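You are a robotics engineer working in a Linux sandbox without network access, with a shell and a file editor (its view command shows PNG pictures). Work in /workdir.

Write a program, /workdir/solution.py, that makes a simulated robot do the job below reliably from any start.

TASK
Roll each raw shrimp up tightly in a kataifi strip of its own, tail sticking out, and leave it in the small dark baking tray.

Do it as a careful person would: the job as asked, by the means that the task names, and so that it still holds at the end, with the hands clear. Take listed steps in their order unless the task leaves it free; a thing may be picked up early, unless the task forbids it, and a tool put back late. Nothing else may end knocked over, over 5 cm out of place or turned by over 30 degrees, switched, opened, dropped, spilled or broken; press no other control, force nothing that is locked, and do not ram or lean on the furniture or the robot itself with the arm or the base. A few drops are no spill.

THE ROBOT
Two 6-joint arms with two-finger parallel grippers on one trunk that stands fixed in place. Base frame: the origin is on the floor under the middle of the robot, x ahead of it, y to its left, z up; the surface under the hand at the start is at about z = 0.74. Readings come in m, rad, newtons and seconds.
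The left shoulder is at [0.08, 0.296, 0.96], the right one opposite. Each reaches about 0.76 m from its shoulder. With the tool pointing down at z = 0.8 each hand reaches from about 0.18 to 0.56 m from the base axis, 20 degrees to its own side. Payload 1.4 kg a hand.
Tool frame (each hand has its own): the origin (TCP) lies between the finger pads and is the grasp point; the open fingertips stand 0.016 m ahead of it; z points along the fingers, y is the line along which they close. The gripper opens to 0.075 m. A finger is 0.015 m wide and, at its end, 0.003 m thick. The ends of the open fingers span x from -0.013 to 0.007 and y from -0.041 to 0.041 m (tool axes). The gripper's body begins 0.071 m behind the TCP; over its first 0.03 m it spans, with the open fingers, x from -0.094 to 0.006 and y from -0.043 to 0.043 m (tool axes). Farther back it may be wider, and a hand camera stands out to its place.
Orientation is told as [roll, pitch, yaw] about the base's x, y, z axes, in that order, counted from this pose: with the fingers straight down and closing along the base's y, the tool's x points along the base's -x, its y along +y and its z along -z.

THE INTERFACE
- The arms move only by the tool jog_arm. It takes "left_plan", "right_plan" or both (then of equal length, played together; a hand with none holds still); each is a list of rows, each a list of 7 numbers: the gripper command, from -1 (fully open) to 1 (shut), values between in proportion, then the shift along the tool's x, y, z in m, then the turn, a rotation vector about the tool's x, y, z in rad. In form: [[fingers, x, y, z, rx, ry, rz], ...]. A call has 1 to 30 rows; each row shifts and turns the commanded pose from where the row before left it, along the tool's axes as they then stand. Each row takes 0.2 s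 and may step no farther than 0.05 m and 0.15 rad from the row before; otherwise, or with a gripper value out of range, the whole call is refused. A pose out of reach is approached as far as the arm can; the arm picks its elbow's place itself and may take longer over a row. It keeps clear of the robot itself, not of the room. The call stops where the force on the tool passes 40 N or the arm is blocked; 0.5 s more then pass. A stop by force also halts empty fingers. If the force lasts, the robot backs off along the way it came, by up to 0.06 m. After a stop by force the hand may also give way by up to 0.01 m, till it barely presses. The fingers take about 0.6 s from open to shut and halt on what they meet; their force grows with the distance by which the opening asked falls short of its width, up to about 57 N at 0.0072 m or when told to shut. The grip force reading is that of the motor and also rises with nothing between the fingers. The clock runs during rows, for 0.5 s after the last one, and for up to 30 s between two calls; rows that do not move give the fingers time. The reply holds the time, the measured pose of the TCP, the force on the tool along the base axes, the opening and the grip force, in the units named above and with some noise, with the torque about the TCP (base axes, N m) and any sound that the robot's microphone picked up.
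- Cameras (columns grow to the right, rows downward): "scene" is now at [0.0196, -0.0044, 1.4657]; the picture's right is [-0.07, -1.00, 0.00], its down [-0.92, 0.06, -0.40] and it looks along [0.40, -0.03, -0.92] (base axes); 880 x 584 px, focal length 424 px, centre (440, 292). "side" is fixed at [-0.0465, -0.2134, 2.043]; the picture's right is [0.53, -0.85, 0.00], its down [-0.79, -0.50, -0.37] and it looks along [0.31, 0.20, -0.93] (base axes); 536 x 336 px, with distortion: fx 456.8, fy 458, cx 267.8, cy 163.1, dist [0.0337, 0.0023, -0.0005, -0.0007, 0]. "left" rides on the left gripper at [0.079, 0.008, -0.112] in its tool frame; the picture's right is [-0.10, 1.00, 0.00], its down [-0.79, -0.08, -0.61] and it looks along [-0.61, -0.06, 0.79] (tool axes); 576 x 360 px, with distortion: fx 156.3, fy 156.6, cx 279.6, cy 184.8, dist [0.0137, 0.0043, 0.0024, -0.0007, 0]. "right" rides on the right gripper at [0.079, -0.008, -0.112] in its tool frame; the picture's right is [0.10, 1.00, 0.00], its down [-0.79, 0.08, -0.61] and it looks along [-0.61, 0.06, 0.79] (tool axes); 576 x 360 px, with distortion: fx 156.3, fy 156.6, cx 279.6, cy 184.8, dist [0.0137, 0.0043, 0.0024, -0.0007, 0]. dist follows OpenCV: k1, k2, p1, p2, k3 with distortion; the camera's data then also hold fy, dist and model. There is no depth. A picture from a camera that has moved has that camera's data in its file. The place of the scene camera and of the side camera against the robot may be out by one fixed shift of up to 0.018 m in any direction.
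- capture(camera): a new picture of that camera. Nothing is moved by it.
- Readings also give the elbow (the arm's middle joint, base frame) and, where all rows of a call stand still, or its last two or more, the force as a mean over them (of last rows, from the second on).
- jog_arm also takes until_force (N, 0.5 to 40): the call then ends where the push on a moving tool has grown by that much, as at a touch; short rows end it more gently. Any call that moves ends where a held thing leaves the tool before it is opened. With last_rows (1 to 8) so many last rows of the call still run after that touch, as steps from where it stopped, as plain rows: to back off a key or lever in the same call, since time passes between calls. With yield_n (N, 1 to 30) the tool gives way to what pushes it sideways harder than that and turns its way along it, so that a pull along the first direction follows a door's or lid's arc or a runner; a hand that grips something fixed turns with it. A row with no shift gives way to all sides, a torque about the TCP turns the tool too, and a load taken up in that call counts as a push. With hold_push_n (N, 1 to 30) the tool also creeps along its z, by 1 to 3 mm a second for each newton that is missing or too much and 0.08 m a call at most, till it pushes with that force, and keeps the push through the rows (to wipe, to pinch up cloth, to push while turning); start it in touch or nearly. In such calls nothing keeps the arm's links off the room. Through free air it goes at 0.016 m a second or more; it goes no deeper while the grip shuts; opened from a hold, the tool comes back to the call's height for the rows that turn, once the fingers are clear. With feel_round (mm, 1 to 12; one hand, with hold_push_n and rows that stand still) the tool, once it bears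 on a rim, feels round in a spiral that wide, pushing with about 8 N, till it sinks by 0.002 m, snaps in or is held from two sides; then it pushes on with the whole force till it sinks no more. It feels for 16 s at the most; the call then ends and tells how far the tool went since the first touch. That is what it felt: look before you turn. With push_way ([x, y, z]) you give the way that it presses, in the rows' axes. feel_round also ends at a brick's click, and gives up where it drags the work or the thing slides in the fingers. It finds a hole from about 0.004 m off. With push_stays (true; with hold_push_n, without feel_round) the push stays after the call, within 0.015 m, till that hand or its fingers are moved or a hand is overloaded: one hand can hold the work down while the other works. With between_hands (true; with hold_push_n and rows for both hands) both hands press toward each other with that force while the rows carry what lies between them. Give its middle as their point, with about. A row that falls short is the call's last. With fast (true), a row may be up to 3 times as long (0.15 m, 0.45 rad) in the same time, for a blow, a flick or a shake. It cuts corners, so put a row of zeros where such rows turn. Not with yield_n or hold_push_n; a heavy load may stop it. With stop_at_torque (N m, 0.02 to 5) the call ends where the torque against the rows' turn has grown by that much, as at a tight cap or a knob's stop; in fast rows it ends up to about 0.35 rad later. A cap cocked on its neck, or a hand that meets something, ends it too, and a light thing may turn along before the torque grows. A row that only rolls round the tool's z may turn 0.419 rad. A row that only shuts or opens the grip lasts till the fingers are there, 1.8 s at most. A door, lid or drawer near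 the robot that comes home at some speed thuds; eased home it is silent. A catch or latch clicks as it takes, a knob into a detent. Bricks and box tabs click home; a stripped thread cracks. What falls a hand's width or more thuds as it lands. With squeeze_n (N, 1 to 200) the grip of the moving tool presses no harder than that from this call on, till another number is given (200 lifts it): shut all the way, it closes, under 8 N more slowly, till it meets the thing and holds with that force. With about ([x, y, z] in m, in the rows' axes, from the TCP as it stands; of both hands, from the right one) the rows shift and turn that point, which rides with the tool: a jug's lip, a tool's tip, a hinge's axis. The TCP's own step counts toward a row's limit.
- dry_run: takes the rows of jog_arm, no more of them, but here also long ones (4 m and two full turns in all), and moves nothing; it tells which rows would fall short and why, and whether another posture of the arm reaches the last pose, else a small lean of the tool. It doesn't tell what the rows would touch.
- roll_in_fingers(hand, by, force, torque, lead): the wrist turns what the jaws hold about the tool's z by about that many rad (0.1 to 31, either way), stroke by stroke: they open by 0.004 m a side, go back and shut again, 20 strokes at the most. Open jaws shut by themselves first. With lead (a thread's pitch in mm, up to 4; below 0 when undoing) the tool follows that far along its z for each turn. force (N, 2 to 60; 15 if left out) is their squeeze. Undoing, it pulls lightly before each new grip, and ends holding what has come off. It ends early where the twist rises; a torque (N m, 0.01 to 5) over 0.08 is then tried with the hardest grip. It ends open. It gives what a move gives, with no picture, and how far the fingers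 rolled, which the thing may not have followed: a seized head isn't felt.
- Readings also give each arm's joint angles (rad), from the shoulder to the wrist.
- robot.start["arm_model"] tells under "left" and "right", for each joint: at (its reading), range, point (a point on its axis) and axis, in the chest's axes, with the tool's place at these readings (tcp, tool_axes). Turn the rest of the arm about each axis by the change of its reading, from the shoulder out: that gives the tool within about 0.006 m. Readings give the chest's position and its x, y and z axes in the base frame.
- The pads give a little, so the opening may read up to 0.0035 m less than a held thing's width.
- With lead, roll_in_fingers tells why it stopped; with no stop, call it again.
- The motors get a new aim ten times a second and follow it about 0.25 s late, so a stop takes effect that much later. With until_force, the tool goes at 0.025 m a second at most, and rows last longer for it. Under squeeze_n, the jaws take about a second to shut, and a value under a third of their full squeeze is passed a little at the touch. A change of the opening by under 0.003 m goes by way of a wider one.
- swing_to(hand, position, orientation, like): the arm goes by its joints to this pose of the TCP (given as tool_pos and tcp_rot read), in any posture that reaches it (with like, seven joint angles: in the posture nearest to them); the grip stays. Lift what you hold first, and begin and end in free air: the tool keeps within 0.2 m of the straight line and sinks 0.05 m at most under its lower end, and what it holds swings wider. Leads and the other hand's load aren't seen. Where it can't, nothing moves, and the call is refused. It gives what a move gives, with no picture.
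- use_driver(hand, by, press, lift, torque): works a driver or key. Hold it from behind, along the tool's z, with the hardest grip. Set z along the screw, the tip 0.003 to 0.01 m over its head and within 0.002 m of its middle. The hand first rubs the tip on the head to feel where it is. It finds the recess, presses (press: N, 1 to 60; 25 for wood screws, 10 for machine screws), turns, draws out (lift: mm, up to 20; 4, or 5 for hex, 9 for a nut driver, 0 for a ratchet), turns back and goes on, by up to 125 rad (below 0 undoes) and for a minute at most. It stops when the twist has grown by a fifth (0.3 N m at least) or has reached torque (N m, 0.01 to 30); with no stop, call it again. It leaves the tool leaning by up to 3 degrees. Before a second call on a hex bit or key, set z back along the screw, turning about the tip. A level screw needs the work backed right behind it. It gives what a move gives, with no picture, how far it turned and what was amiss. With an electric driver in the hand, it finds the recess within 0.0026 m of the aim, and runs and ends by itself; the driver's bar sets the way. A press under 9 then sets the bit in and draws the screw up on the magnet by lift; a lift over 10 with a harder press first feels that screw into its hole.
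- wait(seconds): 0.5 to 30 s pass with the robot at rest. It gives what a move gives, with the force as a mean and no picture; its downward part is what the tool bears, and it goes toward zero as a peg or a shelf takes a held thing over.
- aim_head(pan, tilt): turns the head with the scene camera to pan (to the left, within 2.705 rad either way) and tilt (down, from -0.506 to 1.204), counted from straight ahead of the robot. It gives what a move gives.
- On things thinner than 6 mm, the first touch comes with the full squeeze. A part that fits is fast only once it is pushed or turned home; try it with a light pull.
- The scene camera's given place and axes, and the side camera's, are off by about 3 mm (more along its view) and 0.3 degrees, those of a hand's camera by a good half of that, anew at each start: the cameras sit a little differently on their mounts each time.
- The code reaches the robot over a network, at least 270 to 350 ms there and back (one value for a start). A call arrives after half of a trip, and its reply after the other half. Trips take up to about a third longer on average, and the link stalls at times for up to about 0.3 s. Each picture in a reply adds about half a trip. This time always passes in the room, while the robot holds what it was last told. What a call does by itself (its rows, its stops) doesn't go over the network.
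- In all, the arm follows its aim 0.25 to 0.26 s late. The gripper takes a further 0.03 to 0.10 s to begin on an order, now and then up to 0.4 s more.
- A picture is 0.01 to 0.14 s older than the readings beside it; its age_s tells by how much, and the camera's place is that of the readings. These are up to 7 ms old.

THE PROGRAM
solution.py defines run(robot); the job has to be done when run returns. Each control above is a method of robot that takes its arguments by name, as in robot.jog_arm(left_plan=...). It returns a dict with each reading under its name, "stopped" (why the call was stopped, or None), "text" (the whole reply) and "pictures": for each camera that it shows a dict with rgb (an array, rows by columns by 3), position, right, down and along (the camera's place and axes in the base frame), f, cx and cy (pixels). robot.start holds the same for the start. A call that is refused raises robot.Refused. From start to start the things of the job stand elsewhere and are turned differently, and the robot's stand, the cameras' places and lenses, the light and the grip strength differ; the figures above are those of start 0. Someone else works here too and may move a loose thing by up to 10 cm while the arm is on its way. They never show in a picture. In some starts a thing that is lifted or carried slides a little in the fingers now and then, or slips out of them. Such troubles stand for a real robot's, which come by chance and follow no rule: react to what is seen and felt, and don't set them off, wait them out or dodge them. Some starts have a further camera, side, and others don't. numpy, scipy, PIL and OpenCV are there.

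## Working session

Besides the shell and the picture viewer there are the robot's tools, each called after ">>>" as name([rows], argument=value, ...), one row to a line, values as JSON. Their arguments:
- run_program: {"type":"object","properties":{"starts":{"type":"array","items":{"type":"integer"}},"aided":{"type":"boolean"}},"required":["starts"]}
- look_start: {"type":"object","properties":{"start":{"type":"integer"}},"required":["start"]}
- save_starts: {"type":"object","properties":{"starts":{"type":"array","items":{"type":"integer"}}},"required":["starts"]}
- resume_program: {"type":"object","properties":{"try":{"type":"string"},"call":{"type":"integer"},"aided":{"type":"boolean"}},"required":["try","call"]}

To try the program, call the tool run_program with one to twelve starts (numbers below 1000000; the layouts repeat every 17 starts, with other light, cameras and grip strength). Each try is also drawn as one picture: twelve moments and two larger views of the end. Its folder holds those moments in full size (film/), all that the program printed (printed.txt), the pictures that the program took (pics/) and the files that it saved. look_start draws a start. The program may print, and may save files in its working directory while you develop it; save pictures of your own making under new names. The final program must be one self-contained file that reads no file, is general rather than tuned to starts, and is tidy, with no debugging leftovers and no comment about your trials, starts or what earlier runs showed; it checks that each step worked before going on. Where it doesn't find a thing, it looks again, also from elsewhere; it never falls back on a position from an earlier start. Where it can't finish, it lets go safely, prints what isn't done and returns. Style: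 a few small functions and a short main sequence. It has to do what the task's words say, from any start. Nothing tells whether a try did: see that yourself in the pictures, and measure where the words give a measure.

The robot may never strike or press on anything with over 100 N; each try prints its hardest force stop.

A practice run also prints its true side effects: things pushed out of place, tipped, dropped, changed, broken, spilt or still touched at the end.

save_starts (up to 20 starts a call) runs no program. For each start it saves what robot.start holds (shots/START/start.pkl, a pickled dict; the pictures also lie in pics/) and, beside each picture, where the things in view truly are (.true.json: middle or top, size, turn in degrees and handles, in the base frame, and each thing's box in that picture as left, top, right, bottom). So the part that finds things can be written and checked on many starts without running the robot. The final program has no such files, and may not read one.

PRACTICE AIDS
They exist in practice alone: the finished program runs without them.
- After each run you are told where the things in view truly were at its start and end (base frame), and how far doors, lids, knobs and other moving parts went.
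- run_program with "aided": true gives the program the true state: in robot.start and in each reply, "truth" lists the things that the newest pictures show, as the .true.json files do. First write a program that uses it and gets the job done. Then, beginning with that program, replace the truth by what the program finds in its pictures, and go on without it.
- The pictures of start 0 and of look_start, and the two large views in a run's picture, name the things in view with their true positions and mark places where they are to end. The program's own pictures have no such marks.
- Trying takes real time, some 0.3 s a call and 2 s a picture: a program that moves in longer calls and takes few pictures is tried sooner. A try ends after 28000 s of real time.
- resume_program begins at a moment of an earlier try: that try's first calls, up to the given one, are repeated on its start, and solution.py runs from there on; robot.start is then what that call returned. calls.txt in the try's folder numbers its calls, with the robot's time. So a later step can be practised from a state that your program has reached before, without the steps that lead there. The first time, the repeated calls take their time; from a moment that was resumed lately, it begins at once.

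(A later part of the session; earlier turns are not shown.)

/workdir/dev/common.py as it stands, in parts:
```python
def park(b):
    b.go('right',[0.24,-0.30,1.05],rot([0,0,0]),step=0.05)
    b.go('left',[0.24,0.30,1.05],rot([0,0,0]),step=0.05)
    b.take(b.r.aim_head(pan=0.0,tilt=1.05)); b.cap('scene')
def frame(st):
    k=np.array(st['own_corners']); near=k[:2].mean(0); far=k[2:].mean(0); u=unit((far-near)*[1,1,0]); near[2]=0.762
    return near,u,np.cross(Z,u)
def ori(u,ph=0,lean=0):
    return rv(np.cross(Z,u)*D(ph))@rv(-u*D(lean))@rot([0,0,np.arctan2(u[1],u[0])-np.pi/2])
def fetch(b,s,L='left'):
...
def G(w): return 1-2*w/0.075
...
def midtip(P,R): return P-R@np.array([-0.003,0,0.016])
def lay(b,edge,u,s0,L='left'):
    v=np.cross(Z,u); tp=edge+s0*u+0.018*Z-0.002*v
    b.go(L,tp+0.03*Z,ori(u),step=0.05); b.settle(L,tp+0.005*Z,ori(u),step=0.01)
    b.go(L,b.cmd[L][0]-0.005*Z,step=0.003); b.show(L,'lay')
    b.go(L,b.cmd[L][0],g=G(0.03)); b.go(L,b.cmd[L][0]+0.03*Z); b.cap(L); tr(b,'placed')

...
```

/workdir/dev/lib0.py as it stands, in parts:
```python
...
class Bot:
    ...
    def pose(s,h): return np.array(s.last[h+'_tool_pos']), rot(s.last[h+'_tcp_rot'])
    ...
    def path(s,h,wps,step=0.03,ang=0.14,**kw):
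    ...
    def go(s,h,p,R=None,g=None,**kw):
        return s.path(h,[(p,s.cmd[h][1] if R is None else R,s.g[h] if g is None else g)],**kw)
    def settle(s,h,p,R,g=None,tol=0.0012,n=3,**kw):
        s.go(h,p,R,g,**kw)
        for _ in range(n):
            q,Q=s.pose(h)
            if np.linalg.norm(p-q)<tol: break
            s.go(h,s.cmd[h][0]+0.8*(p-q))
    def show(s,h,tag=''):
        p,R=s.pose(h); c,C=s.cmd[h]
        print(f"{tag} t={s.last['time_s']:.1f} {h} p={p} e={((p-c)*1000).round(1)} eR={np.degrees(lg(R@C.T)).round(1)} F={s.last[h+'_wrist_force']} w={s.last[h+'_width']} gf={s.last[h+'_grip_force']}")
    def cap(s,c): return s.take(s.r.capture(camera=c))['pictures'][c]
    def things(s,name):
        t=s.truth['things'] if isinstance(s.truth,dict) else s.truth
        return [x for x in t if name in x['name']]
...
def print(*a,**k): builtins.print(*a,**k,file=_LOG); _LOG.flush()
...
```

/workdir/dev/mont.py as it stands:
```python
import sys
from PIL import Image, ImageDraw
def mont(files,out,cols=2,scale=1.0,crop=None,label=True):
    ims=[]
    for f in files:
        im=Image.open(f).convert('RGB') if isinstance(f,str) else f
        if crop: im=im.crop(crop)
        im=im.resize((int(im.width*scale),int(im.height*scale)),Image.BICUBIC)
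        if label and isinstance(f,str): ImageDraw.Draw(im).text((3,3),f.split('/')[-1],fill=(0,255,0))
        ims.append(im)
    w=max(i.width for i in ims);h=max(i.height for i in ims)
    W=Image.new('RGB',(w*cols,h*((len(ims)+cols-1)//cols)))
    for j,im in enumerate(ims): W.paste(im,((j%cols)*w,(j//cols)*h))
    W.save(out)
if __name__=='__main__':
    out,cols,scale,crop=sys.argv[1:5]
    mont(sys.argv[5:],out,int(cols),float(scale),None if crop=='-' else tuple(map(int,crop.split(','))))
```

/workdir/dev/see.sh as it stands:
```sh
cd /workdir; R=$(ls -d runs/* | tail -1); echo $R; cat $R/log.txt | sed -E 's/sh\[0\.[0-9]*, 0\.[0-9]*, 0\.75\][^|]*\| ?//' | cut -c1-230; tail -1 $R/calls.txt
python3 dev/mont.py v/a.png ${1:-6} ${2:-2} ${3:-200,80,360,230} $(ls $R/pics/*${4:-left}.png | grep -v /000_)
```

```bash
cd /workdir/dev && python3 - <<'EOF'
s=open('common.py').read()
s=s.replace("[0.24,-0.30,1.05]","[0.28,-0.30,1.01]").replace("[0.24,0.30,1.05]","[0.28,0.30,1.01]")
s+='''
def touch(b,h,depth=0.014,f=4):
    b.go(h,b.cmd[h][0]-depth*Z,step=0.004,until_force=f); return b.pose(h)[0]
def tr(b,tag=''):
    o=[]; p=b.pose('left')[0]
    for t in b.things('raw'):
        if t['centre'][2]>0.76: o.append(f"sh{(np.array(t['centre'])*1000).astype(int).tolist()} y{t['yaw']:.0f} t{t['tilt']}")
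    for t in sorted(b.things('strip'),key=lambda t:abs(t['centre'][1]-p[1]))[:1]:
        o.append(f"st{(np.array(t['own_corners'])*1000).round().astype(int).tolist()} top{t['top_z']} op{t['lies_open']}".replace(', ',','))
    print('   T',tag,' | '.join(o))
def snap(b,tag,h='left'): b.show(h,tag); b.cap(h); tr(b)
'''
open('common.py','w').write(s)
EOF
cat > e7.py <<'EOF'
def run(robot):
    b=Bot(robot); L='left'; park(b)
    s=min(b.things('raw'),key=lambda s:s['centre'][0]); st=sorted(b.things('strip'),key=lambda s:-s['centre'][1])
    near,u,v=frame(st[0]); far=near+0.231*u
    for lean in (-20,0,15,30):
        R=ori(u,0,lean); P=near+0.06*u-0.06*v
        b.go(L,midtip(P+0.025*Z,R),R,G(0.004),step=0.05); b.settle(L,midtip(P+0.009*Z,R),R,step=0.01,n=1)
        p=touch(b,L,0.02); print('lean',lean,'tip h',(p+b.pose(L)[1]@[-0.003,0,0.016])[2]-0.762,b.last['left_wrist_force'])
        b.go(L,p+0.02*Z)
    b.go(L,b.cmd[L][0]+0.06*Z)
    fetch(b,s); lay(b,far,u,-0.063)
    d=-u; P=lambda s,h: far+s*d+h*Z
    sh=min(b.things('raw'),key=lambda s:np.linalg.norm(s['centre']-P(0.06,0))); s0=(sh['centre']-far)@d; print('s0',s0,far,u)
    R=ori(u,0,15)
    b.go(L,midtip(P(0.008,0.04),R),R,G(0.016),step=0.05)
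    b.settle(L,midtip(P(0.008,0.008),R),R,step=0.015)
    touch(b,L); snap(b,'touch')
    b.go(L,b.cmd[L][0]-0.002*Z)
    b.path(L,[(b.cmd[L][0],R,G(w)) for w in (0.012,0.008,0.004,0.0)],squeeze_n=200); snap(b,'shut')
    b.go(L,b.cmd[L][0]+0.012*Z+0.003*d,step=0.005); snap(b,'lift')
    Lf=s0-0.008; r=0.012
    def inv(a):
        a=D(a); return P(s0,r)+r*(-np.sin(a)*d-np.cos(a)*Z)+(Lf-r*a)*(-np.cos(a)*d+np.sin(a)*Z)
    def wp(a):
        R=ori(u,-np.interp(a,[90,200],[0,30]),15); return midtip(inv(a)+0.002*Z,R),R,1
    b.path(L,[wp(a) for a in (30,45,60,75,90)],step=0.01); snap(b,'90')
    b.path(L,[wp(a) for a in (110,130,150,170,190)],step=0.01); snap(b,'190')
    R=b.cmd[L][1]
    b.go(L,b.cmd[L][0]+0.008*d,g=G(0.02)); snap(b,'open')
    b.go(L,b.cmd[L][0]+0.03*Z+0.01*d); snap(b,'up')
    R=ori(u,0,35); b.go(L,midtip(P(s0,0.05),R)-0.02*v,R,-1); snap(b,'look')
EOF
cat lib0.py common.py e7.py > ../solution.py
```

```text
(no output)
```

>>> run_program(starts=[12], aided=true)

```text
start 12: the program ran to its end; ended at 81 s after 58 calls; force stops 0; side effects: none; picture: runs/008_start12/film.png
truly, at the start (base frame, m): small dark baking tray top [0.44, -0.185, 0.744], turned -90.0 degrees; buttered kataifi strip middle [0.413, 0.173, 0.763], its own corners [[0.298, 0.193, 0.761], [0.297, 0.153, 0.761], [0.528, 0.155, 0.763], [0.529, 0.191, 0.763]], 100% lying open; buttered kataifi strip middle [0.412, 0.043, 0.763], its own corners [[0.296, 0.063, 0.761], [0.298, 0.026, 0.761], [0.525, 0.023, 0.763], [0.528, 0.062, 0.763]], 100% lying open; straightened raw shrimp middle [0.524, 0.391, 0.75], turned -124.0 degrees; straightened raw shrimp middle [0.39, 0.378, 0.755], turned -96.0 degrees; blue shrimp dish middle [0.356, 0.381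, 0.746], turned -92.0 degrees; pastry board middle [0.443, 0.108, 0.751], turned -91.0 degrees; small dark baking tray middle [0.44, -0.185, 0.747], turned -90.0 degrees; recipe leaflet middle [0.704, 0.091, 0.873], turned -90.0 degrees
truly, at the end (base frame, m): small dark baking tray top [0.44, -0.185, 0.744], turned -90.0 degrees; buttered kataifi strip middle [0.395, 0.173, 0.767], its own corners [[0.298, 0.193, 0.761], [0.298, 0.153, 0.761], [0.411, 0.152, 0.767], [0.419, 0.182, 0.778]], 76% lying open; buttered kataifi strip middle [0.412, 0.043, 0.763], its own corners [[0.296, 0.063, 0.761], [0.298, 0.026, 0.761], [0.525, 0.023, 0.763], [0.528, 0.062, 0.763]], 100% lying open; straightened raw shrimp middle [0.524, 0.391, 0.75], turned -124.0 degrees; straightened raw shrimp middle [0.443, 0.189, 0.775], turned -90.0 degrees; pastry board middle [0.443, 0.108, 0.751], turned -91.0 degrees; blue shrimp dish middle [0.356, 0.381, 0.746], turned -92.0 degrees; recipe leaflet middle [0.704, 0.091, 0.873], turned -90.0 degrees; small dark baking tray middle [0.44, -0.185, 0.747], turned -90.0 degrees
```

```bash
cd /workdir; bash dev/see.sh 5 2.2
```

```text
runs/008_start12
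  X stopped in row 4 (left hand): touch
lean -20 tip h 0.005057829070954534 [2.0, -4.2, 3.1]
  X stopped in row 5 (left hand): touch
lean 0 tip h 0.0006912720121292626 [1.6, -2.7, 1.5]
  X stopped in row 5 (left hand): touch
lean 15 tip h 0.0015230872036439136 [-2.4, 1.4, 1.1]
  X stopped in row 4 (left hand): touch
lean 30 tip h 0.0028797390350036034 [-1.5, 0.4, 0.6]
  X stopped in row 6 (left hand): touch
touch t=39.9 left p=[0.3876 0.3595 0.7598] e=[0. 0. 0.] eR=[0. 0. 0.] F=[2.9, -0.6, 2.2] w=0.0453 gf=0.0
grip t=43.6 left p=[0.3884 0.3605 0.7602] e=[ 0.8  1.  -1.6] eR=[-0.  -0.2 -0.1] F=[-0.7, -0.6, -0.3] w=0.0206 gf=15.0
lay t=50.9 left p=[0.4637 0.1707 0.7803] e=[-2.5 -1.2  1.5] eR=[-0.2  0.4 -0.1] F=[-5.1, 0.7, 3.6] w=0.0208 gf=4.8
   T placed sh[454, 190, 775] y-84 t49 | st[[298,193,761],[297,153,761],[528,155,763],[529,191,763]] top0.763 op1.0
s0 0.07449999999999996 [0.5285 0.173  0.762 ] [1. 0. 0.]
  X stopped in row 4 (left hand): touch
touch t=60.6 left p=[0.5213 0.1803 0.7797] e=[0. 0. 0.] eR=[0. 0. 0.] F=[-1.6, 0.6, 1.6] w=0.0168 gf=0.3
   T  sh[454, 190, 775] y-84 t49 | st[[298,193,761],[297,153,761],[528,155,763],[529,191,763]] top0.763 op1.0
shut t=64.5 left p=[0.5208 0.1804 0.7796] e=[-0.5  0.1  1.9] eR=[0.3 0.3 0. ] F=[-7.1, 1.9, 2.5] w=0.0019 gf=56.8
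   T  sh[455, 190, 775] y-83 t49 | st[[298,193,761],[298,153,761],[526,155,771],[527,188,763]] top0.771 op1.0
lift t=66.5 left p=[0.5191 0.1798 0.786 ] e=[ 0.8 -0.5 -3.7] eR=[ 0.2  0.3 -0.1] F=[5.4, -0.4, -1.8] w=0.0019 gf=56.8
   T  sh[455, 190, 775] y-83 t49 | st[[298,193,761],[298,153,761],[522,154,776],[525,188,767]] top0.776 op1.0
90 t=70.1 left p=[0.4643 0.1799 0.8355] e=[-1.7 -0.1 -2.8] eR=[-0.   0.6 -0.6] F=[4.9, -1.4, -1.8] w=0.0019 gf=56.7
   T  sh[450, 190, 775] y-86 t33 | st[[298,193,761],[298,153,761],[468,154,826],[470,187,817]] top0.826 op0.81
190 t=73.5 left p=[0.4124 0.1801 0.792 ] e=[-6.5  0.1 -4.2] eR=[ 0.   2.1 -0.6] F=[0.5, 0.2, 0.1] w=0.0019 gf=57.4
   T  sh[443, 189, 775] y-90 t1 | st[[298,193,761],[298,153,761],[421,153,791],[429,187,781]] top0.791 op0.76
open t=75.6 left p=[0.4092 0.1794 0.7932] e=[-1.7 -0.6 -3. ] eR=[-0.   0.5 -0.5] F=[3.0, -0.5, -1.9] w=0.0199 gf=0.0
   T  sh[443, 189, 775] y-90 t1 | st[[298,193,761],[298,153,761],[411,152,767],[419,182,778]] top0.786 op0.76
up t=77.4 left p=[0.4055 0.1762 0.8249] e=[ 4.6 -3.8 -1.3] eR=[-0.8 -1.1 -0.6] F=[1.2, 0.4, -1.2] w=0.0199 gf=0.0
   T  sh[443, 189, 775] y-90 t1 | st[[298,193,761],[298,153,761],[411,152,767],[419,182,778]] top0.786 op0.76
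look t=79.8 left p=[0.4634 0.1661 0.823 ] e=[ 9.4  1.5 -0.4] eR=[ 0.9 -2.3  1. ] F=[-2.0, 0.5, -0.1] w=0.075 gf=0.1
   T  sh[443, 189, 775] y-90 t1 | st[[298,193,761],[298,153,761],[411,152,767],[419,182,778]] top0.786 op0.76
58 80.2 s capture
```

View /workdir/v/a.png

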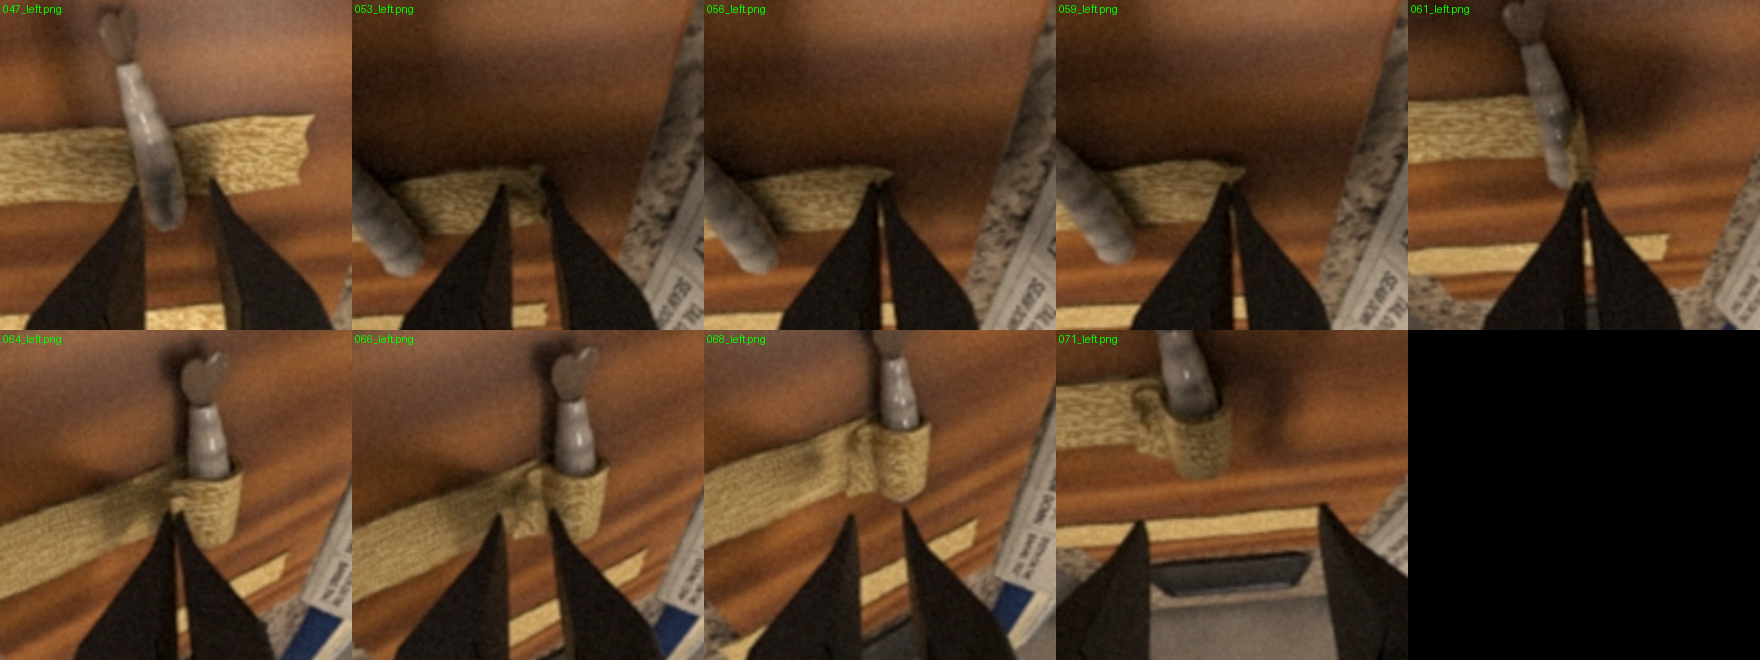

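```bash
cd /workdir/dev && cat >> common.py <<'EOF'
def gear(gap,a0=115,a1=240,rho=0.0125,press=0.003,da=15):
    """(s,h) of the middle of the two fingertips, relative to the roll's first contact point."""
    rm=rho-0.001; re=rho-press; out=[]; t=0.003
    half=gap/2+t/2
    am=np.degrees(np.arcsin(min(0.95,half/(rho+t/2))))
    def pin(a,th,off):
        a=D(a); return (rm*D(th)-(re+t/2)*np.sin(a)-off, rho-re*np.cos(a))
    for a in np.linspace(a0,180+am,int((180+am-a0)/da)+2): out.append(pin(a,a-a0,half))
    th=180+am-a0
    for a in np.linspace(180-am,a1,int((a1-180+am)/da)+2)[1:]: out.append(pin(a,th+a-180+am,-half))
    return out,th+a1-180+am
EOF
cat > e8.py <<'EOF'
def run(robot):
    b=Bot(robot); L='left'; b.cap('scene')
    u=np.array([1.0,0,0]); v=np.cross(Z,u); d=-u
    R=ori(u,0,8)
    for k in range(3):
        sh=[t for t in b.things('raw') if t['centre'][2]>0.76][0]
        yaw=D(sh['yaw']); c=np.array(sh['centre'])+0.018*np.array([np.cos(yaw),np.sin(yaw),0]); c[2]=0.7635
        gap=0.012; rho=0.0125+0.0008*k
        pts,th=gear(gap,rho=rho); print('c',c,th)
        P=lambda s,h: midtip(c+s*d+h*Z,R)
        s,h=pts[0]
        b.go(L,P(s-0.005,0.04),R,G(gap),step=0.03)
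        b.settle(L,P(s-0.005,h),R,step=0.01); snap(b,'ready')
        off=b.cmd[L][0]-P(s-0.005,h); off[:2]=0
        n=len(pts); 
        for part in (pts[:n//4],pts[n//4:n//2],pts[n//2:3*n//4],pts[3*n//4:]):
            b.path(L,[(P(*p)+off,R,G(gap)) for p in part],step=0.01); snap(b,'roll')
        b.go(L,b.cmd[L][0]+0.025*Z); snap(b,'up')
EOF
cat lib0.py common.py e8.py > ../solution.py
```

```text
(no output)
```

>>> resume_program(try="008_start12", call=58, aided=true)

```text
start 12: the program ran to its end; ended at 131 s after 49 calls; force stops 0; side effects: none; picture: runs/009_start12/film.png
truly, at the start (base frame, m): small dark baking tray top [0.44, -0.185, 0.744], turned -90.0 degrees; buttered kataifi strip middle [0.413, 0.173, 0.763], its own corners [[0.298, 0.193, 0.761], [0.297, 0.153, 0.761], [0.528, 0.155, 0.763], [0.529, 0.191, 0.763]], 100% lying open; buttered kataifi strip middle [0.412, 0.043, 0.763], its own corners [[0.296, 0.063, 0.761], [0.298, 0.026, 0.761], [0.525, 0.023, 0.763], [0.528, 0.062, 0.763]], 100% lying open; straightened raw shrimp middle [0.524, 0.391, 0.75], turned -124.0 degrees; straightened raw shrimp middle [0.39, 0.378, 0.755], turned -96.0 degrees; blue shrimp dish middle [0.356, 0.381, 0.746], turned -92.0 degrees; pastry board middle [0.443, 0.108, 0.751], turned -91.0 degrees; small dark baking tray middle [0.44, -0.185, 0.747], turned -90.0 degrees; recipe leaflet middle [0.704, 0.091, 0.873], turned -90.0 degrees
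truly, at the end (base frame, m): small dark baking tray top [0.44, -0.185, 0.744], turned -90.0 degrees; buttered kataifi strip middle [0.335, 0.181, 0.776], its own corners [[0.295, 0.191, 0.759], [0.295, 0.151, 0.758], [0.323, 0.167, 0.79], [0.329, 0.194, 0.79]], 39% lying open; buttered kataifi strip middle [0.411, 0.043, 0.763], its own corners [[0.296, 0.063, 0.761], [0.298, 0.026, 0.761], [0.525, 0.023, 0.763], [0.528, 0.062, 0.763]], 100% lying open; straightened raw shrimp middle [0.524, 0.391, 0.75], turned -124.0 degrees; straightened raw shrimp middle [0.337, 0.202, 0.776], turned -100.0 degrees; pastry board middle [0.443, 0.108, 0.751], turned -91.0 degrees; blue shrimp dish middle [0.356, 0.381, 0.746], turned -92.0 degrees; small dark baking tray middle [0.44, -0.185, 0.747], turned -90.0 degrees; recipe leaflet middle [0.704, 0.091, 0.873], turned -90.0 degrees
```

```bash
cd /workdir; bash dev/see.sh 6 2
```

```text
runs/009_start12
c [0.443  0.171  0.7635] 189.78473097168603
ready t=87.2 left p=[0.4688 0.1755 0.7947] e=[ 8.5 -4.5  0.3] eR=[-1.1 -1.7 -0.7] F=[5.8, -2.4, 1.8] w=0.0122 gf=0.1
   T  sh[448, 189, 774] y-90 t19 | st[[298,193,761],[297,153,761],[419,152,767],[420,183,771]] top0.788 op0.79
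roll t=89.2 left p=[0.4591 0.1737 0.7983] e=[ 7.5 -2.5  0.3] eR=[-1.  -1.6 -1.4] F=[6.3, -1.6, 0.9] w=0.0122 gf=0.1
   T  sh[442, 189, 774] y-90 t2 | st[[298,193,761],[297,153,761],[415,157,767],[417,181,766]] top0.787 op0.77
roll t=91.4 left p=[0.4442 0.1733 0.8019] e=[13.9 -2.9  2.5] eR=[-0.8 -3.2 -1.8] F=[6.5, 0.1, 4.8] w=0.012 gf=0.1
   T  sh[435, 189, 775] y-91 t25 | st[[297,193,761],[297,153,761],[414,156,766],[414,184,768]] top0.788 op0.74
roll t=94.1 left p=[0.4259 0.1749 0.8037] e=[19.3 -1.3  3.9] eR=[-0.1 -4.5 -1.8] F=[5.2, 0.4, 4.6] w=0.0124 gf=2.0
   T  sh[430, 189, 777] y-92 t46 | st[[297,193,761],[297,153,761],[414,156,765],[414,184,769]] top0.792 op0.71
roll t=96.3 left p=[0.3901 0.1767 0.7975] e=[2.2 0.5 2.3] eR=[ 0.2 -0.5 -1.1] F=[-0.8, 0.8, 2.6] w=0.0115 gf=0.1
   T  sh[410, 190, 776] y-93 t117 | st[[297,193,761],[296,153,760],[414,156,765],[413,183,765]] top0.791 op0.62
up t=97.9 left p=[0.3906 0.175  0.8172] e=[ 2.7 -1.2 -3. ] eR=[-0.6 -0.4 -0.9] F=[0.4, 0.0, -1.4] w=0.0115 gf=0.0
   T  sh[398, 195, 776] y-105 t106 | st[[297,193,761],[296,153,760],[411,154,772],[408,185,766]] top0.791 op0.61
c [0.3933 0.1776 0.7635] 185.8960787616152
ready t=104.1 left p=[0.4159 0.183  0.7955] e=[ 5.1 -3.1 -1.6] eR=[-0.7 -1.2 -0.8] F=[3.4, -0.5, -0.5] w=0.0114 gf=0.0
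   T  sh[396, 195, 775] y-107 t95 | st[[297,193,761],[296,153,760],[402,153,777],[408,184,765]] top0.791 op0.62
roll t=106.1 left p=[0.4053 0.1815 0.7992] e=[ 3.1 -1.3 -1.7] eR=[-0.4 -0.5 -1.3] F=[4.4, -1.2, -0.7] w=0.0114 gf=0.0
   T  sh[388, 193, 775] y-106 t117 | st[[296,193,761],[296,153,760],[401,152,777],[408,184,767]] top0.793 op0.58
roll t=108.3 left p=[0.3782 0.1865 0.8025] e=[-1.7  3.7 -0.1] eR=[ 1.   0.4 -1. ] F=[3.4, 1.3, 1.5] w=0.0115 gf=0.2
   T  sh[373, 196, 775] y-108 t175 | st[[296,193,761],[296,153,760],[375,155,778],[393,186,781]] top0.788 op0.53
roll t=110.5 left p=[0.3588 0.187  0.8032] e=[3.5 4.2 0.3] eR=[ 1.2 -0.7 -1.1] F=[3.3, 0.9, 2.2] w=0.0115 gf=1.0
   T  sh[363, 196, 777] y-104 t155 | st[[296,192,760],[296,152,760],[363,157,783],[378,186,785]] top0.793 op0.49
roll t=112.7 left p=[0.3434 0.1908 0.8021] e=[7.7 8.  4.2] eR=[ 2.5 -2.  -1. ] F=[3.5, 2.3, 9.4] w=0.0117 gf=0.8
   T  sh[356, 198, 776] y-104 t129 | st[[296,192,760],[296,152,760],[350,161,788],[366,189,787]] top0.794 op0.46
up t=114.2 left p=[0.3382 0.1826 0.82  ] e=[ 2.5 -0.2 -2.9] eR=[-0.5 -0.9 -1. ] F=[-0.3, 0.6, -1.3] w=0.0115 gf=0.0
   T  sh[367, 196, 775] y-102 t173 | st[[296,192,760],[296,152,760],[374,157,783],[386,183,775]] top0.795 op0.53
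c [0.3633 0.1784 0.7635] 182.47130748981087
ready t=120.7 left p=[0.3881 0.1827 0.7962] e=[ 3.1 -2.2 -0.8] eR=[-0.6 -0.6 -0.5] F=[3.5, -0.9, 0.7] w=0.0114 gf=0.1
   T  sh[369, 196, 773] y-100 t167 | st[[296,192,760],[296,152,760],[375,157,777],[390,183,773]] top0.793 op0.54
roll t=122.7 left p=[0.3782 0.1826 0.8006] e=[ 5.8 -1.  -0.4] eR=[-0.7 -1.1 -1.2] F=[4.5, -0.1, 1.5] w=0.0114 gf=0.0
   T  sh[364, 196, 774] y-102 t166 | st[[296,192,760],[296,152,759],[369,158,780],[382,184,778]] top0.792 op0.52
roll t=124.9 left p=[0.3565 0.1853 0.8042] e=[7.4 1.7 1.2] eR=[ 0.4 -1.9 -1.5] F=[3.7, 1.3, 5.8] w=0.0114 gf=0.2
   T  sh[352, 198, 776] y-102 t127 | st[[296,192,760],[295,151,759],[354,161,789],[363,187,786]] top0.793 op0.46
roll t=126.8 left p=[0.3337 0.1895 0.8044] e=[6.3 5.9 1. ] eR=[ 1.2 -1.6 -1.2] F=[3.1, 2.2, 7.8] w=0.0117 gf=1.7
   T  sh[339, 201, 776] y-100 t83 | st[[295,191,760],[295,151,759],[329,166,790],[340,192,788]] top0.794 op0.41
roll t=129.1 left p=[0.2994 0.1876 0.7968] e=[-3.7  4.  -1. ] eR=[ 0.6  0.9 -1.1] F=[2.6, -1.0, -1.2] w=0.0115 gf=0.2
   T  sh[336, 202, 776] y-101 t68 | st[[295,191,759],[295,151,758],[321,167,789],[327,195,790]] top0.795 op0.39
up t=130.7 left p=[0.3058 0.1819 0.8197] e=[ 2.7 -1.7 -3.1] eR=[-0.9 -0.9 -1. ] F=[1.1, 1.3, -1.9] w=0.0115 gf=0.0
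   T  sh[337, 202, 776] y-100 t72 | st[[295,191,759],[295,151,758],[323,167,790],[329,194,790]] top0.795 op0.39
107 131.0 s capture
```

View /workdir/v/a.png

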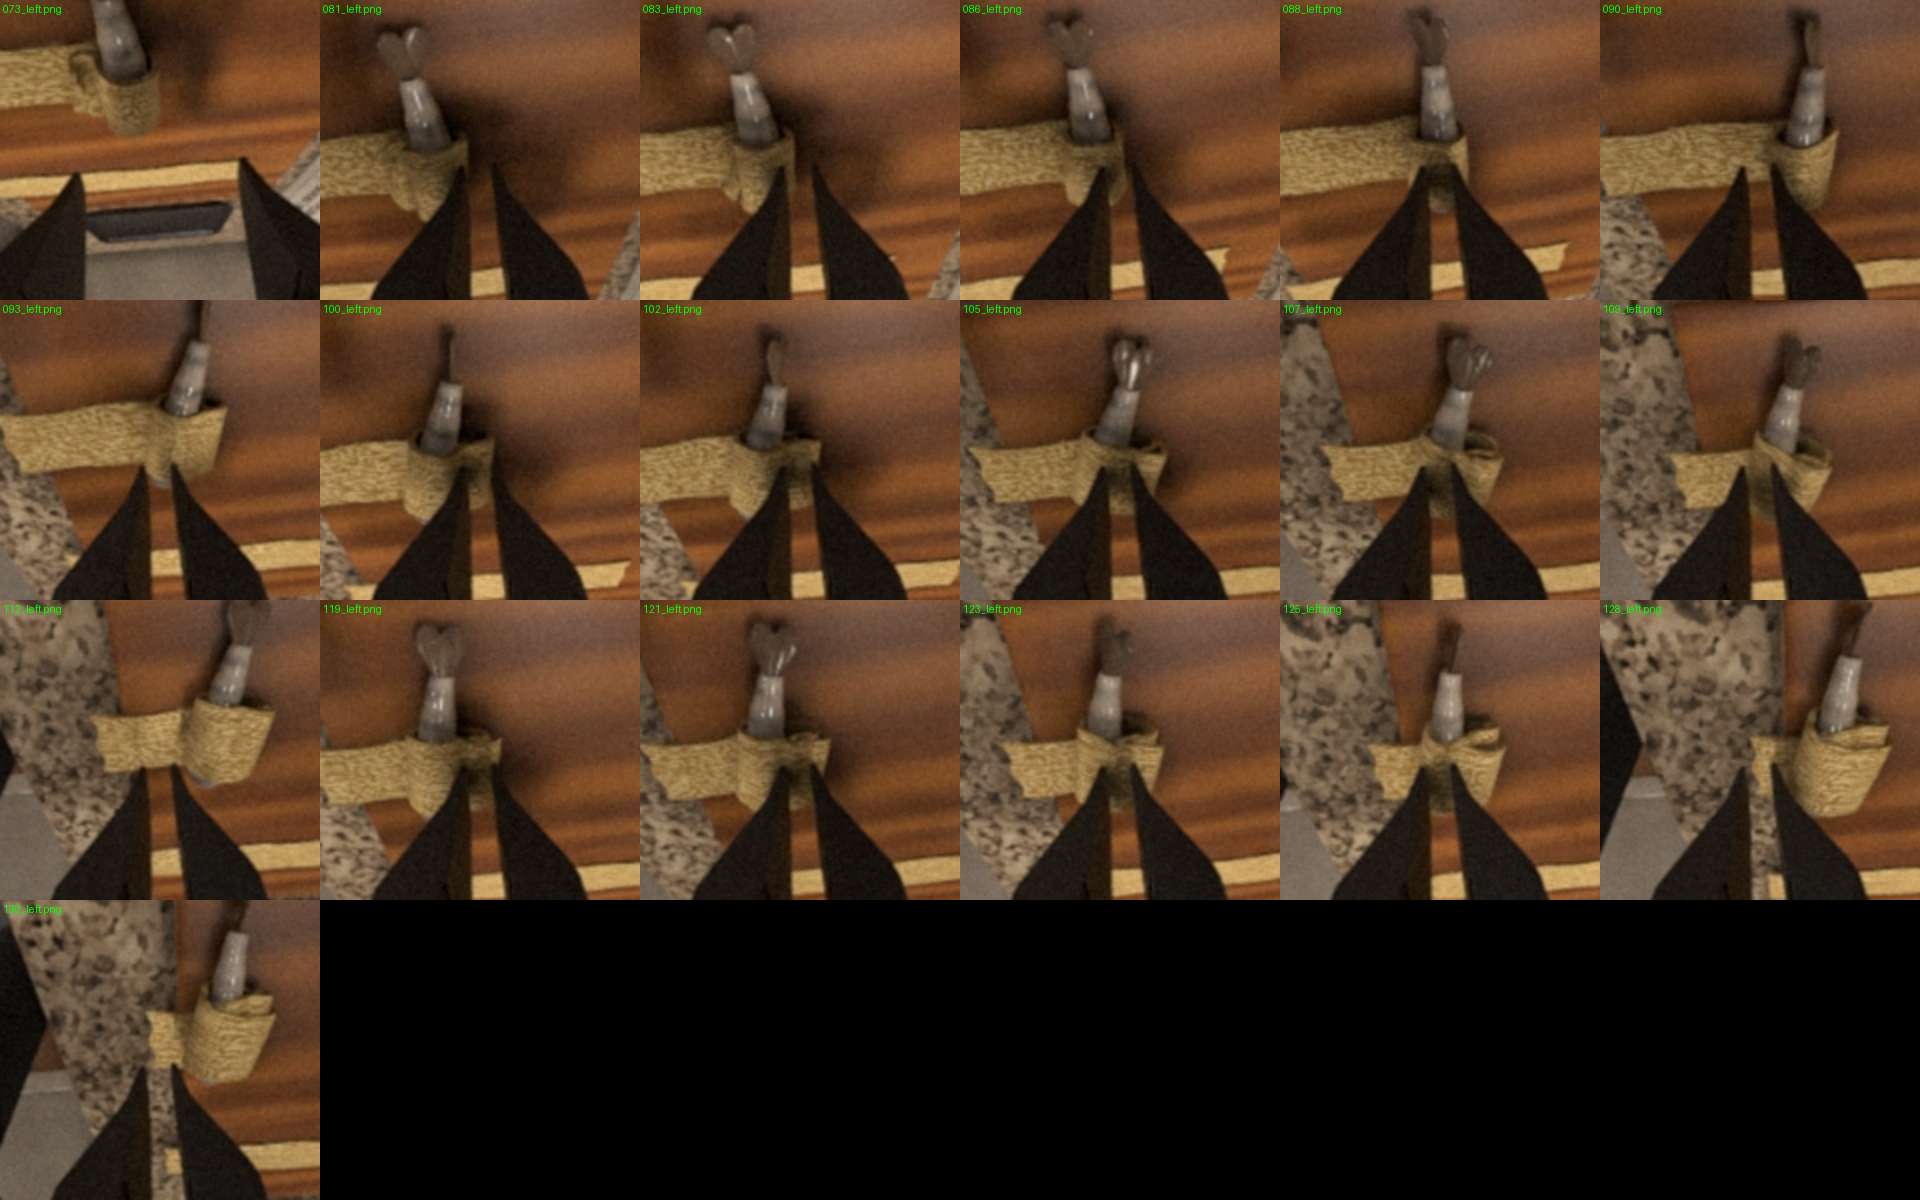

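```bash
cd /workdir; ls; ls runs; cat dev/lib0.py; cat dev/common.py
```

```text
dev
pics
runs
shots
solution.py
start0
v
002_start4
003_start4
004_start1
005_start4
006_start12
007_start12
008_start12
009_start12
import numpy as np, cv2, pickle
from scipy.spatial.transform import Rotation as Rot
np.set_printoptions(precision=4, suppress=True, linewidth=200)
R0 = np.diag([-1.0, 1.0, -1.0])
def rot(rpy): return Rot.from_euler('xyz', rpy).as_matrix() @ R0
def rpy_of(R): return Rot.from_matrix(R @ R0).as_euler('xyz')
def rv(v): return Rot.from_rotvec(v).as_matrix()
def lg(R): return Rot.from_matrix(R).as_rotvec()
def unit(v): v=np.asarray(v,float); return v/np.linalg.norm(v)

class Kin:
    def __init__(s, m, chest):
        s.at=np.array(m['at']); s.rng=np.array(m['range']); s.pt=np.array(m['point'])+chest; s.ax=np.array(m['axis'])
        s.tcp=np.array(m['tcp'])+chest; u,_,vt=np.linalg.svd(np.array(m['tool_axes']).T); s.R=u@vt
        s.idx=[i for i in range(len(s.at)) if np.linalg.norm(s.ax[i])>0.5]
    def fk(s,q,full=False):
        R=np.eye(3); t=np.zeros(3); pts=[]; axs=[]
        for i in s.idx:
            a=unit(R@s.ax[i]); p=R@s.pt[i]+t; pts.append(p); axs.append(a)
            Q=rv(a*(q[i]-s.at[i])); R=Q@R; t=Q@(t-p)+p
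        if full: return R@s.tcp+t, R@s.R, np.array(pts), np.array(axs)
        return R@s.tcp+t, R@s.R
    def ik(s,p,R,q0,it=60):
        q=np.array(q0,float)
        for _ in range(it):
            pp,RR,pts,axs=s.fk(q,True)
            e=np.r_[p-pp,0.2*lg(R@RR.T)]
            if np.linalg.norm(e)<1e-5: break
            J=np.vstack([np.cross(axs,pp-pts).T,0.2*axs.T])
            d=np.linalg.solve(J.T@J+1e-5*np.eye(6),J.T@e)
            d*=min(1,0.3/np.abs(d).max())
            q[s.idx]+=d; q=np.clip(q,s.rng[:,0],s.rng[:,1])
        return q,np.linalg.norm(e)

class Bot:
    def __init__(s, robot):
        s.r=robot; s.last=robot.start; s.truth=robot.start.get('truth'); s.log=[]
        s.cmd={h:s.pose(h) for h in ('left','right')}
        s.g={'left':-1.0,'right':-1.0}
    def pose(s,h): return np.array(s.last[h+'_tool_pos']), rot(s.last[h+'_tcp_rot'])
    def take(s,rep):
        s.last={**s.last,**rep}
        if rep.get('truth') is not None: s.truth=rep['truth']
        return rep
    def rows(s,h,wps,step=0.03,ang=0.14):
        p,R=s.cmd[h]; out=[]
        for (p1,R1,g) in wps:
            p1=np.array(p1,float); w=lg(R1@R.T)
            n=max(1,int(np.ceil(np.linalg.norm(p1-p)/step)),int(np.ceil(np.linalg.norm(w)/ang)))
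            d=(p1-p)/n
            for k in range(n):
                Rn=rv(w/n)@R
                out.append(([float(g),*map(float,R.T@d),*map(float,lg(R.T@Rn))],p+d,Rn)); p=p+d; R=Rn
        return out
    def path(s,h,wps,step=0.03,ang=0.14,**kw):
        rows=s.rows(h,wps,step,ang)
        while rows:
            part,rows=rows[:30],rows[30:]
            rep=s.take(s.r.jog_arm(**{h+'_plan':[r[0] for r in part]},**kw))
            s.log.append((h,s.cmd[h],[x[1:] for x in part],kw,{k:v for k,v in rep.items() if k not in('pictures','truth')})); pickle.dump(s.log,open('moves.pkl','wb'))
            s.cmd[h]=part[-1][1:]; s.g[h]=part[-1][0][0]
            extra=[l for l in rep['text'].split('\n') if not l.startswith(('time_s','left_','right_','chest','head','left joints','right joints','hardest press','stops so far'))]
            if extra: print('  X',' / '.join(extra)[:260].replace('the force on the tool changed by as much as was asked; the commanded pose now lies on the row\'s line, as far along as the tool got','touch'))
            if rep['stopped'] or 'short' in rep['text']:
                s.cmd[h]=s.pose(h); break
        return rep
    def go(s,h,p,R=None,g=None,**kw):
        return s.path(h,[(p,s.cmd[h][1] if R is None else R,s.g[h] if g is None else g)],**kw)
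    def settle(s,h,p,R,g=None,tol=0.0012,n=3,**kw):
        s.go(h,p,R,g,**kw)
        for _ in range(n):
            q,Q=s.pose(h)
            if np.linalg.norm(p-q)<tol: break
            s.go(h,s.cmd[h][0]+0.8*(p-q))
    def show(s,h,tag=''):
        p,R=s.pose(h); c,C=s.cmd[h]
        print(f"{tag} t={s.last['time_s']:.1f} {h} p={p} e={((p-c)*1000).round(1)} eR={np.degrees(lg(R@C.T)).round(1)} F={s.last[h+'_wrist_force']} w={s.last[h+'_width']} gf={s.last[h+'_grip_force']}")
    def cap(s,c): return s.take(s.r.capture(camera=c))['pictures'][c]
    def things(s,name):
        t=s.truth['things'] if isinstance(s.truth,dict) else s.truth
        return [x for x in t if name in x['name']]
import builtins
_LOG=open('log.txt','w') if __name__!='lib0' else __import__('sys').stdout
def print(*a,**k): builtins.print(*a,**k,file=_LOG); _LOG.flush()
Z=np.array([0,0,1.0]); D=np.radians
def tr(b,tag=''):
    o=[]
    for t in b.things('raw'): o.append(f"sh{t['centre']} y{t['yaw']:.0f} t{t['tilt']}")
    for t in b.things('strip'):
        if t['lies_open']<1 or t['top_z']>0.7635 or t['own_corners'][0][2]!=0.761: o.append(f"st{np.array(t['own_corners']).ravel().tolist()} top{t['top_z']} op{t['lies_open']}")
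    print('   T',tag,' | '.join(o))
def park(b):
    b.go('right',[0.28,-0.30,1.01],rot([0,0,0]),step=0.05)
    b.go('left',[0.28,0.30,1.01],rot([0,0,0]),step=0.05)
    b.take(b.r.aim_head(pan=0.0,tilt=1.05)); b.cap('scene')
def frame(st):
    k=np.array(st['own_corners']); near=k[:2].mean(0); far=k[2:].mean(0); u=unit((far-near)*[1,1,0]); near[2]=0.762
    return near,u,np.cross(Z,u)
def ori(u,ph=0,lean=0):
    return rv(np.cross(Z,u)*D(ph))@rv(-u*D(lean))@rot([0,0,np.arctan2(u[1],u[0])-np.pi/2])
def fetch(b,s,L='left'):
    c=np.array(s['centre']); yaw=np.radians(s['yaw']); d=np.array([np.cos(yaw),np.sin(yaw),0])
    gp=c+0.018*d
    b.go(L,gp+[0,0,0.07],rot([0,0,yaw]),g=-0.2,step=0.05)
    b.go(L,gp+[0,0,0.02],step=0.02)
    b.go(L,gp+[0,0,-0.01],step=0.005,until_force=4); b.show(L,'touch')
    b.go(L,b.pose(L)[0]+[0,0,0.002])
    b.go(L,b.cmd[L][0],g=1,squeeze_n=5); b.show(L,'grip')
    b.go(L,b.cmd[L][0]+[0,0,0.08],step=0.02)
def G(w): return 1-2*w/0.075
def neartip(P,R,w): return P-R@np.array([-0.003,-w/2,0.016])
def fartip(P,R,w): return P-R@np.array([-0.003,w/2,0.016])
def midtip(P,R): return P-R@np.array([-0.003,0,0.016])
def lay(b,edge,u,s0,L='left'):
    v=np.cross(Z,u); tp=edge+s0*u+0.018*Z-0.002*v
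    b.go(L,tp+0.03*Z,ori(u),step=0.05); b.settle(L,tp+0.005*Z,ori(u),step=0.01)
    b.go(L,b.cmd[L][0]-0.005*Z,step=0.003); b.show(L,'lay')
    b.go(L,b.cmd[L][0],g=G(0.03)); b.go(L,b.cmd[L][0]+0.03*Z); b.cap(L); tr(b,'placed')

def still(b,h,g,n=4,**kw):
    return b.path(h,[(b.cmd[h][0],b.cmd[h][1],g)]*n,**kw)
def resync(b,h): b.cmd[h]=b.pose(h)

def touch(b,h,depth=0.014,f=4):
    b.go(h,b.cmd[h][0]-depth*Z,step=0.004,until_force=f); return b.pose(h)[0]
def tr(b,tag=''):
    o=[]; p=b.pose('left')[0]
    for t in b.things('raw'):
        if t['centre'][2]>0.76: o.append(f"sh{(np.array(t['centre'])*1000).astype(int).tolist()} y{t['yaw']:.0f} t{t['tilt']}")
    for t in sorted(b.things('strip'),key=lambda t:abs(t['centre'][1]-p[1]))[:1]:
        o.append(f"st{(np.array(t['own_corners'])*1000).round().astype(int).tolist()} top{t['top_z']} op{t['lies_open']}".replace(', ',','))
    print('   T',tag,' | '.join(o))
def snap(b,tag,h='left'): b.show(h,tag); b.cap(h); tr(b)
def gear(gap,a0=115,a1=240,rho=0.0125,press=0.003,da=15):
    """(s,h) of the middle of the two fingertips, relative to the roll's first contact point."""
    rm=rho-0.001; re=rho-press; out=[]; t=0.003
    half=gap/2+t/2
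    am=np.degrees(np.arcsin(min(0.95,half/(rho+t/2))))
    def pin(a,th,off):
        a=D(a); return (rm*D(th)-(re+t/2)*np.sin(a)-off, rho-re*np.cos(a))
    for a in np.linspace(a0,180+am,int((180+am-a0)/da)+2): out.append(pin(a,a-a0,half))
    th=180+am-a0
    for a in np.linspace(180-am,a1,int((a1-180+am)/da)+2)[1:]: out.append(pin(a,th+a-180+am,-half))
    return out,th+a1-180+am
```

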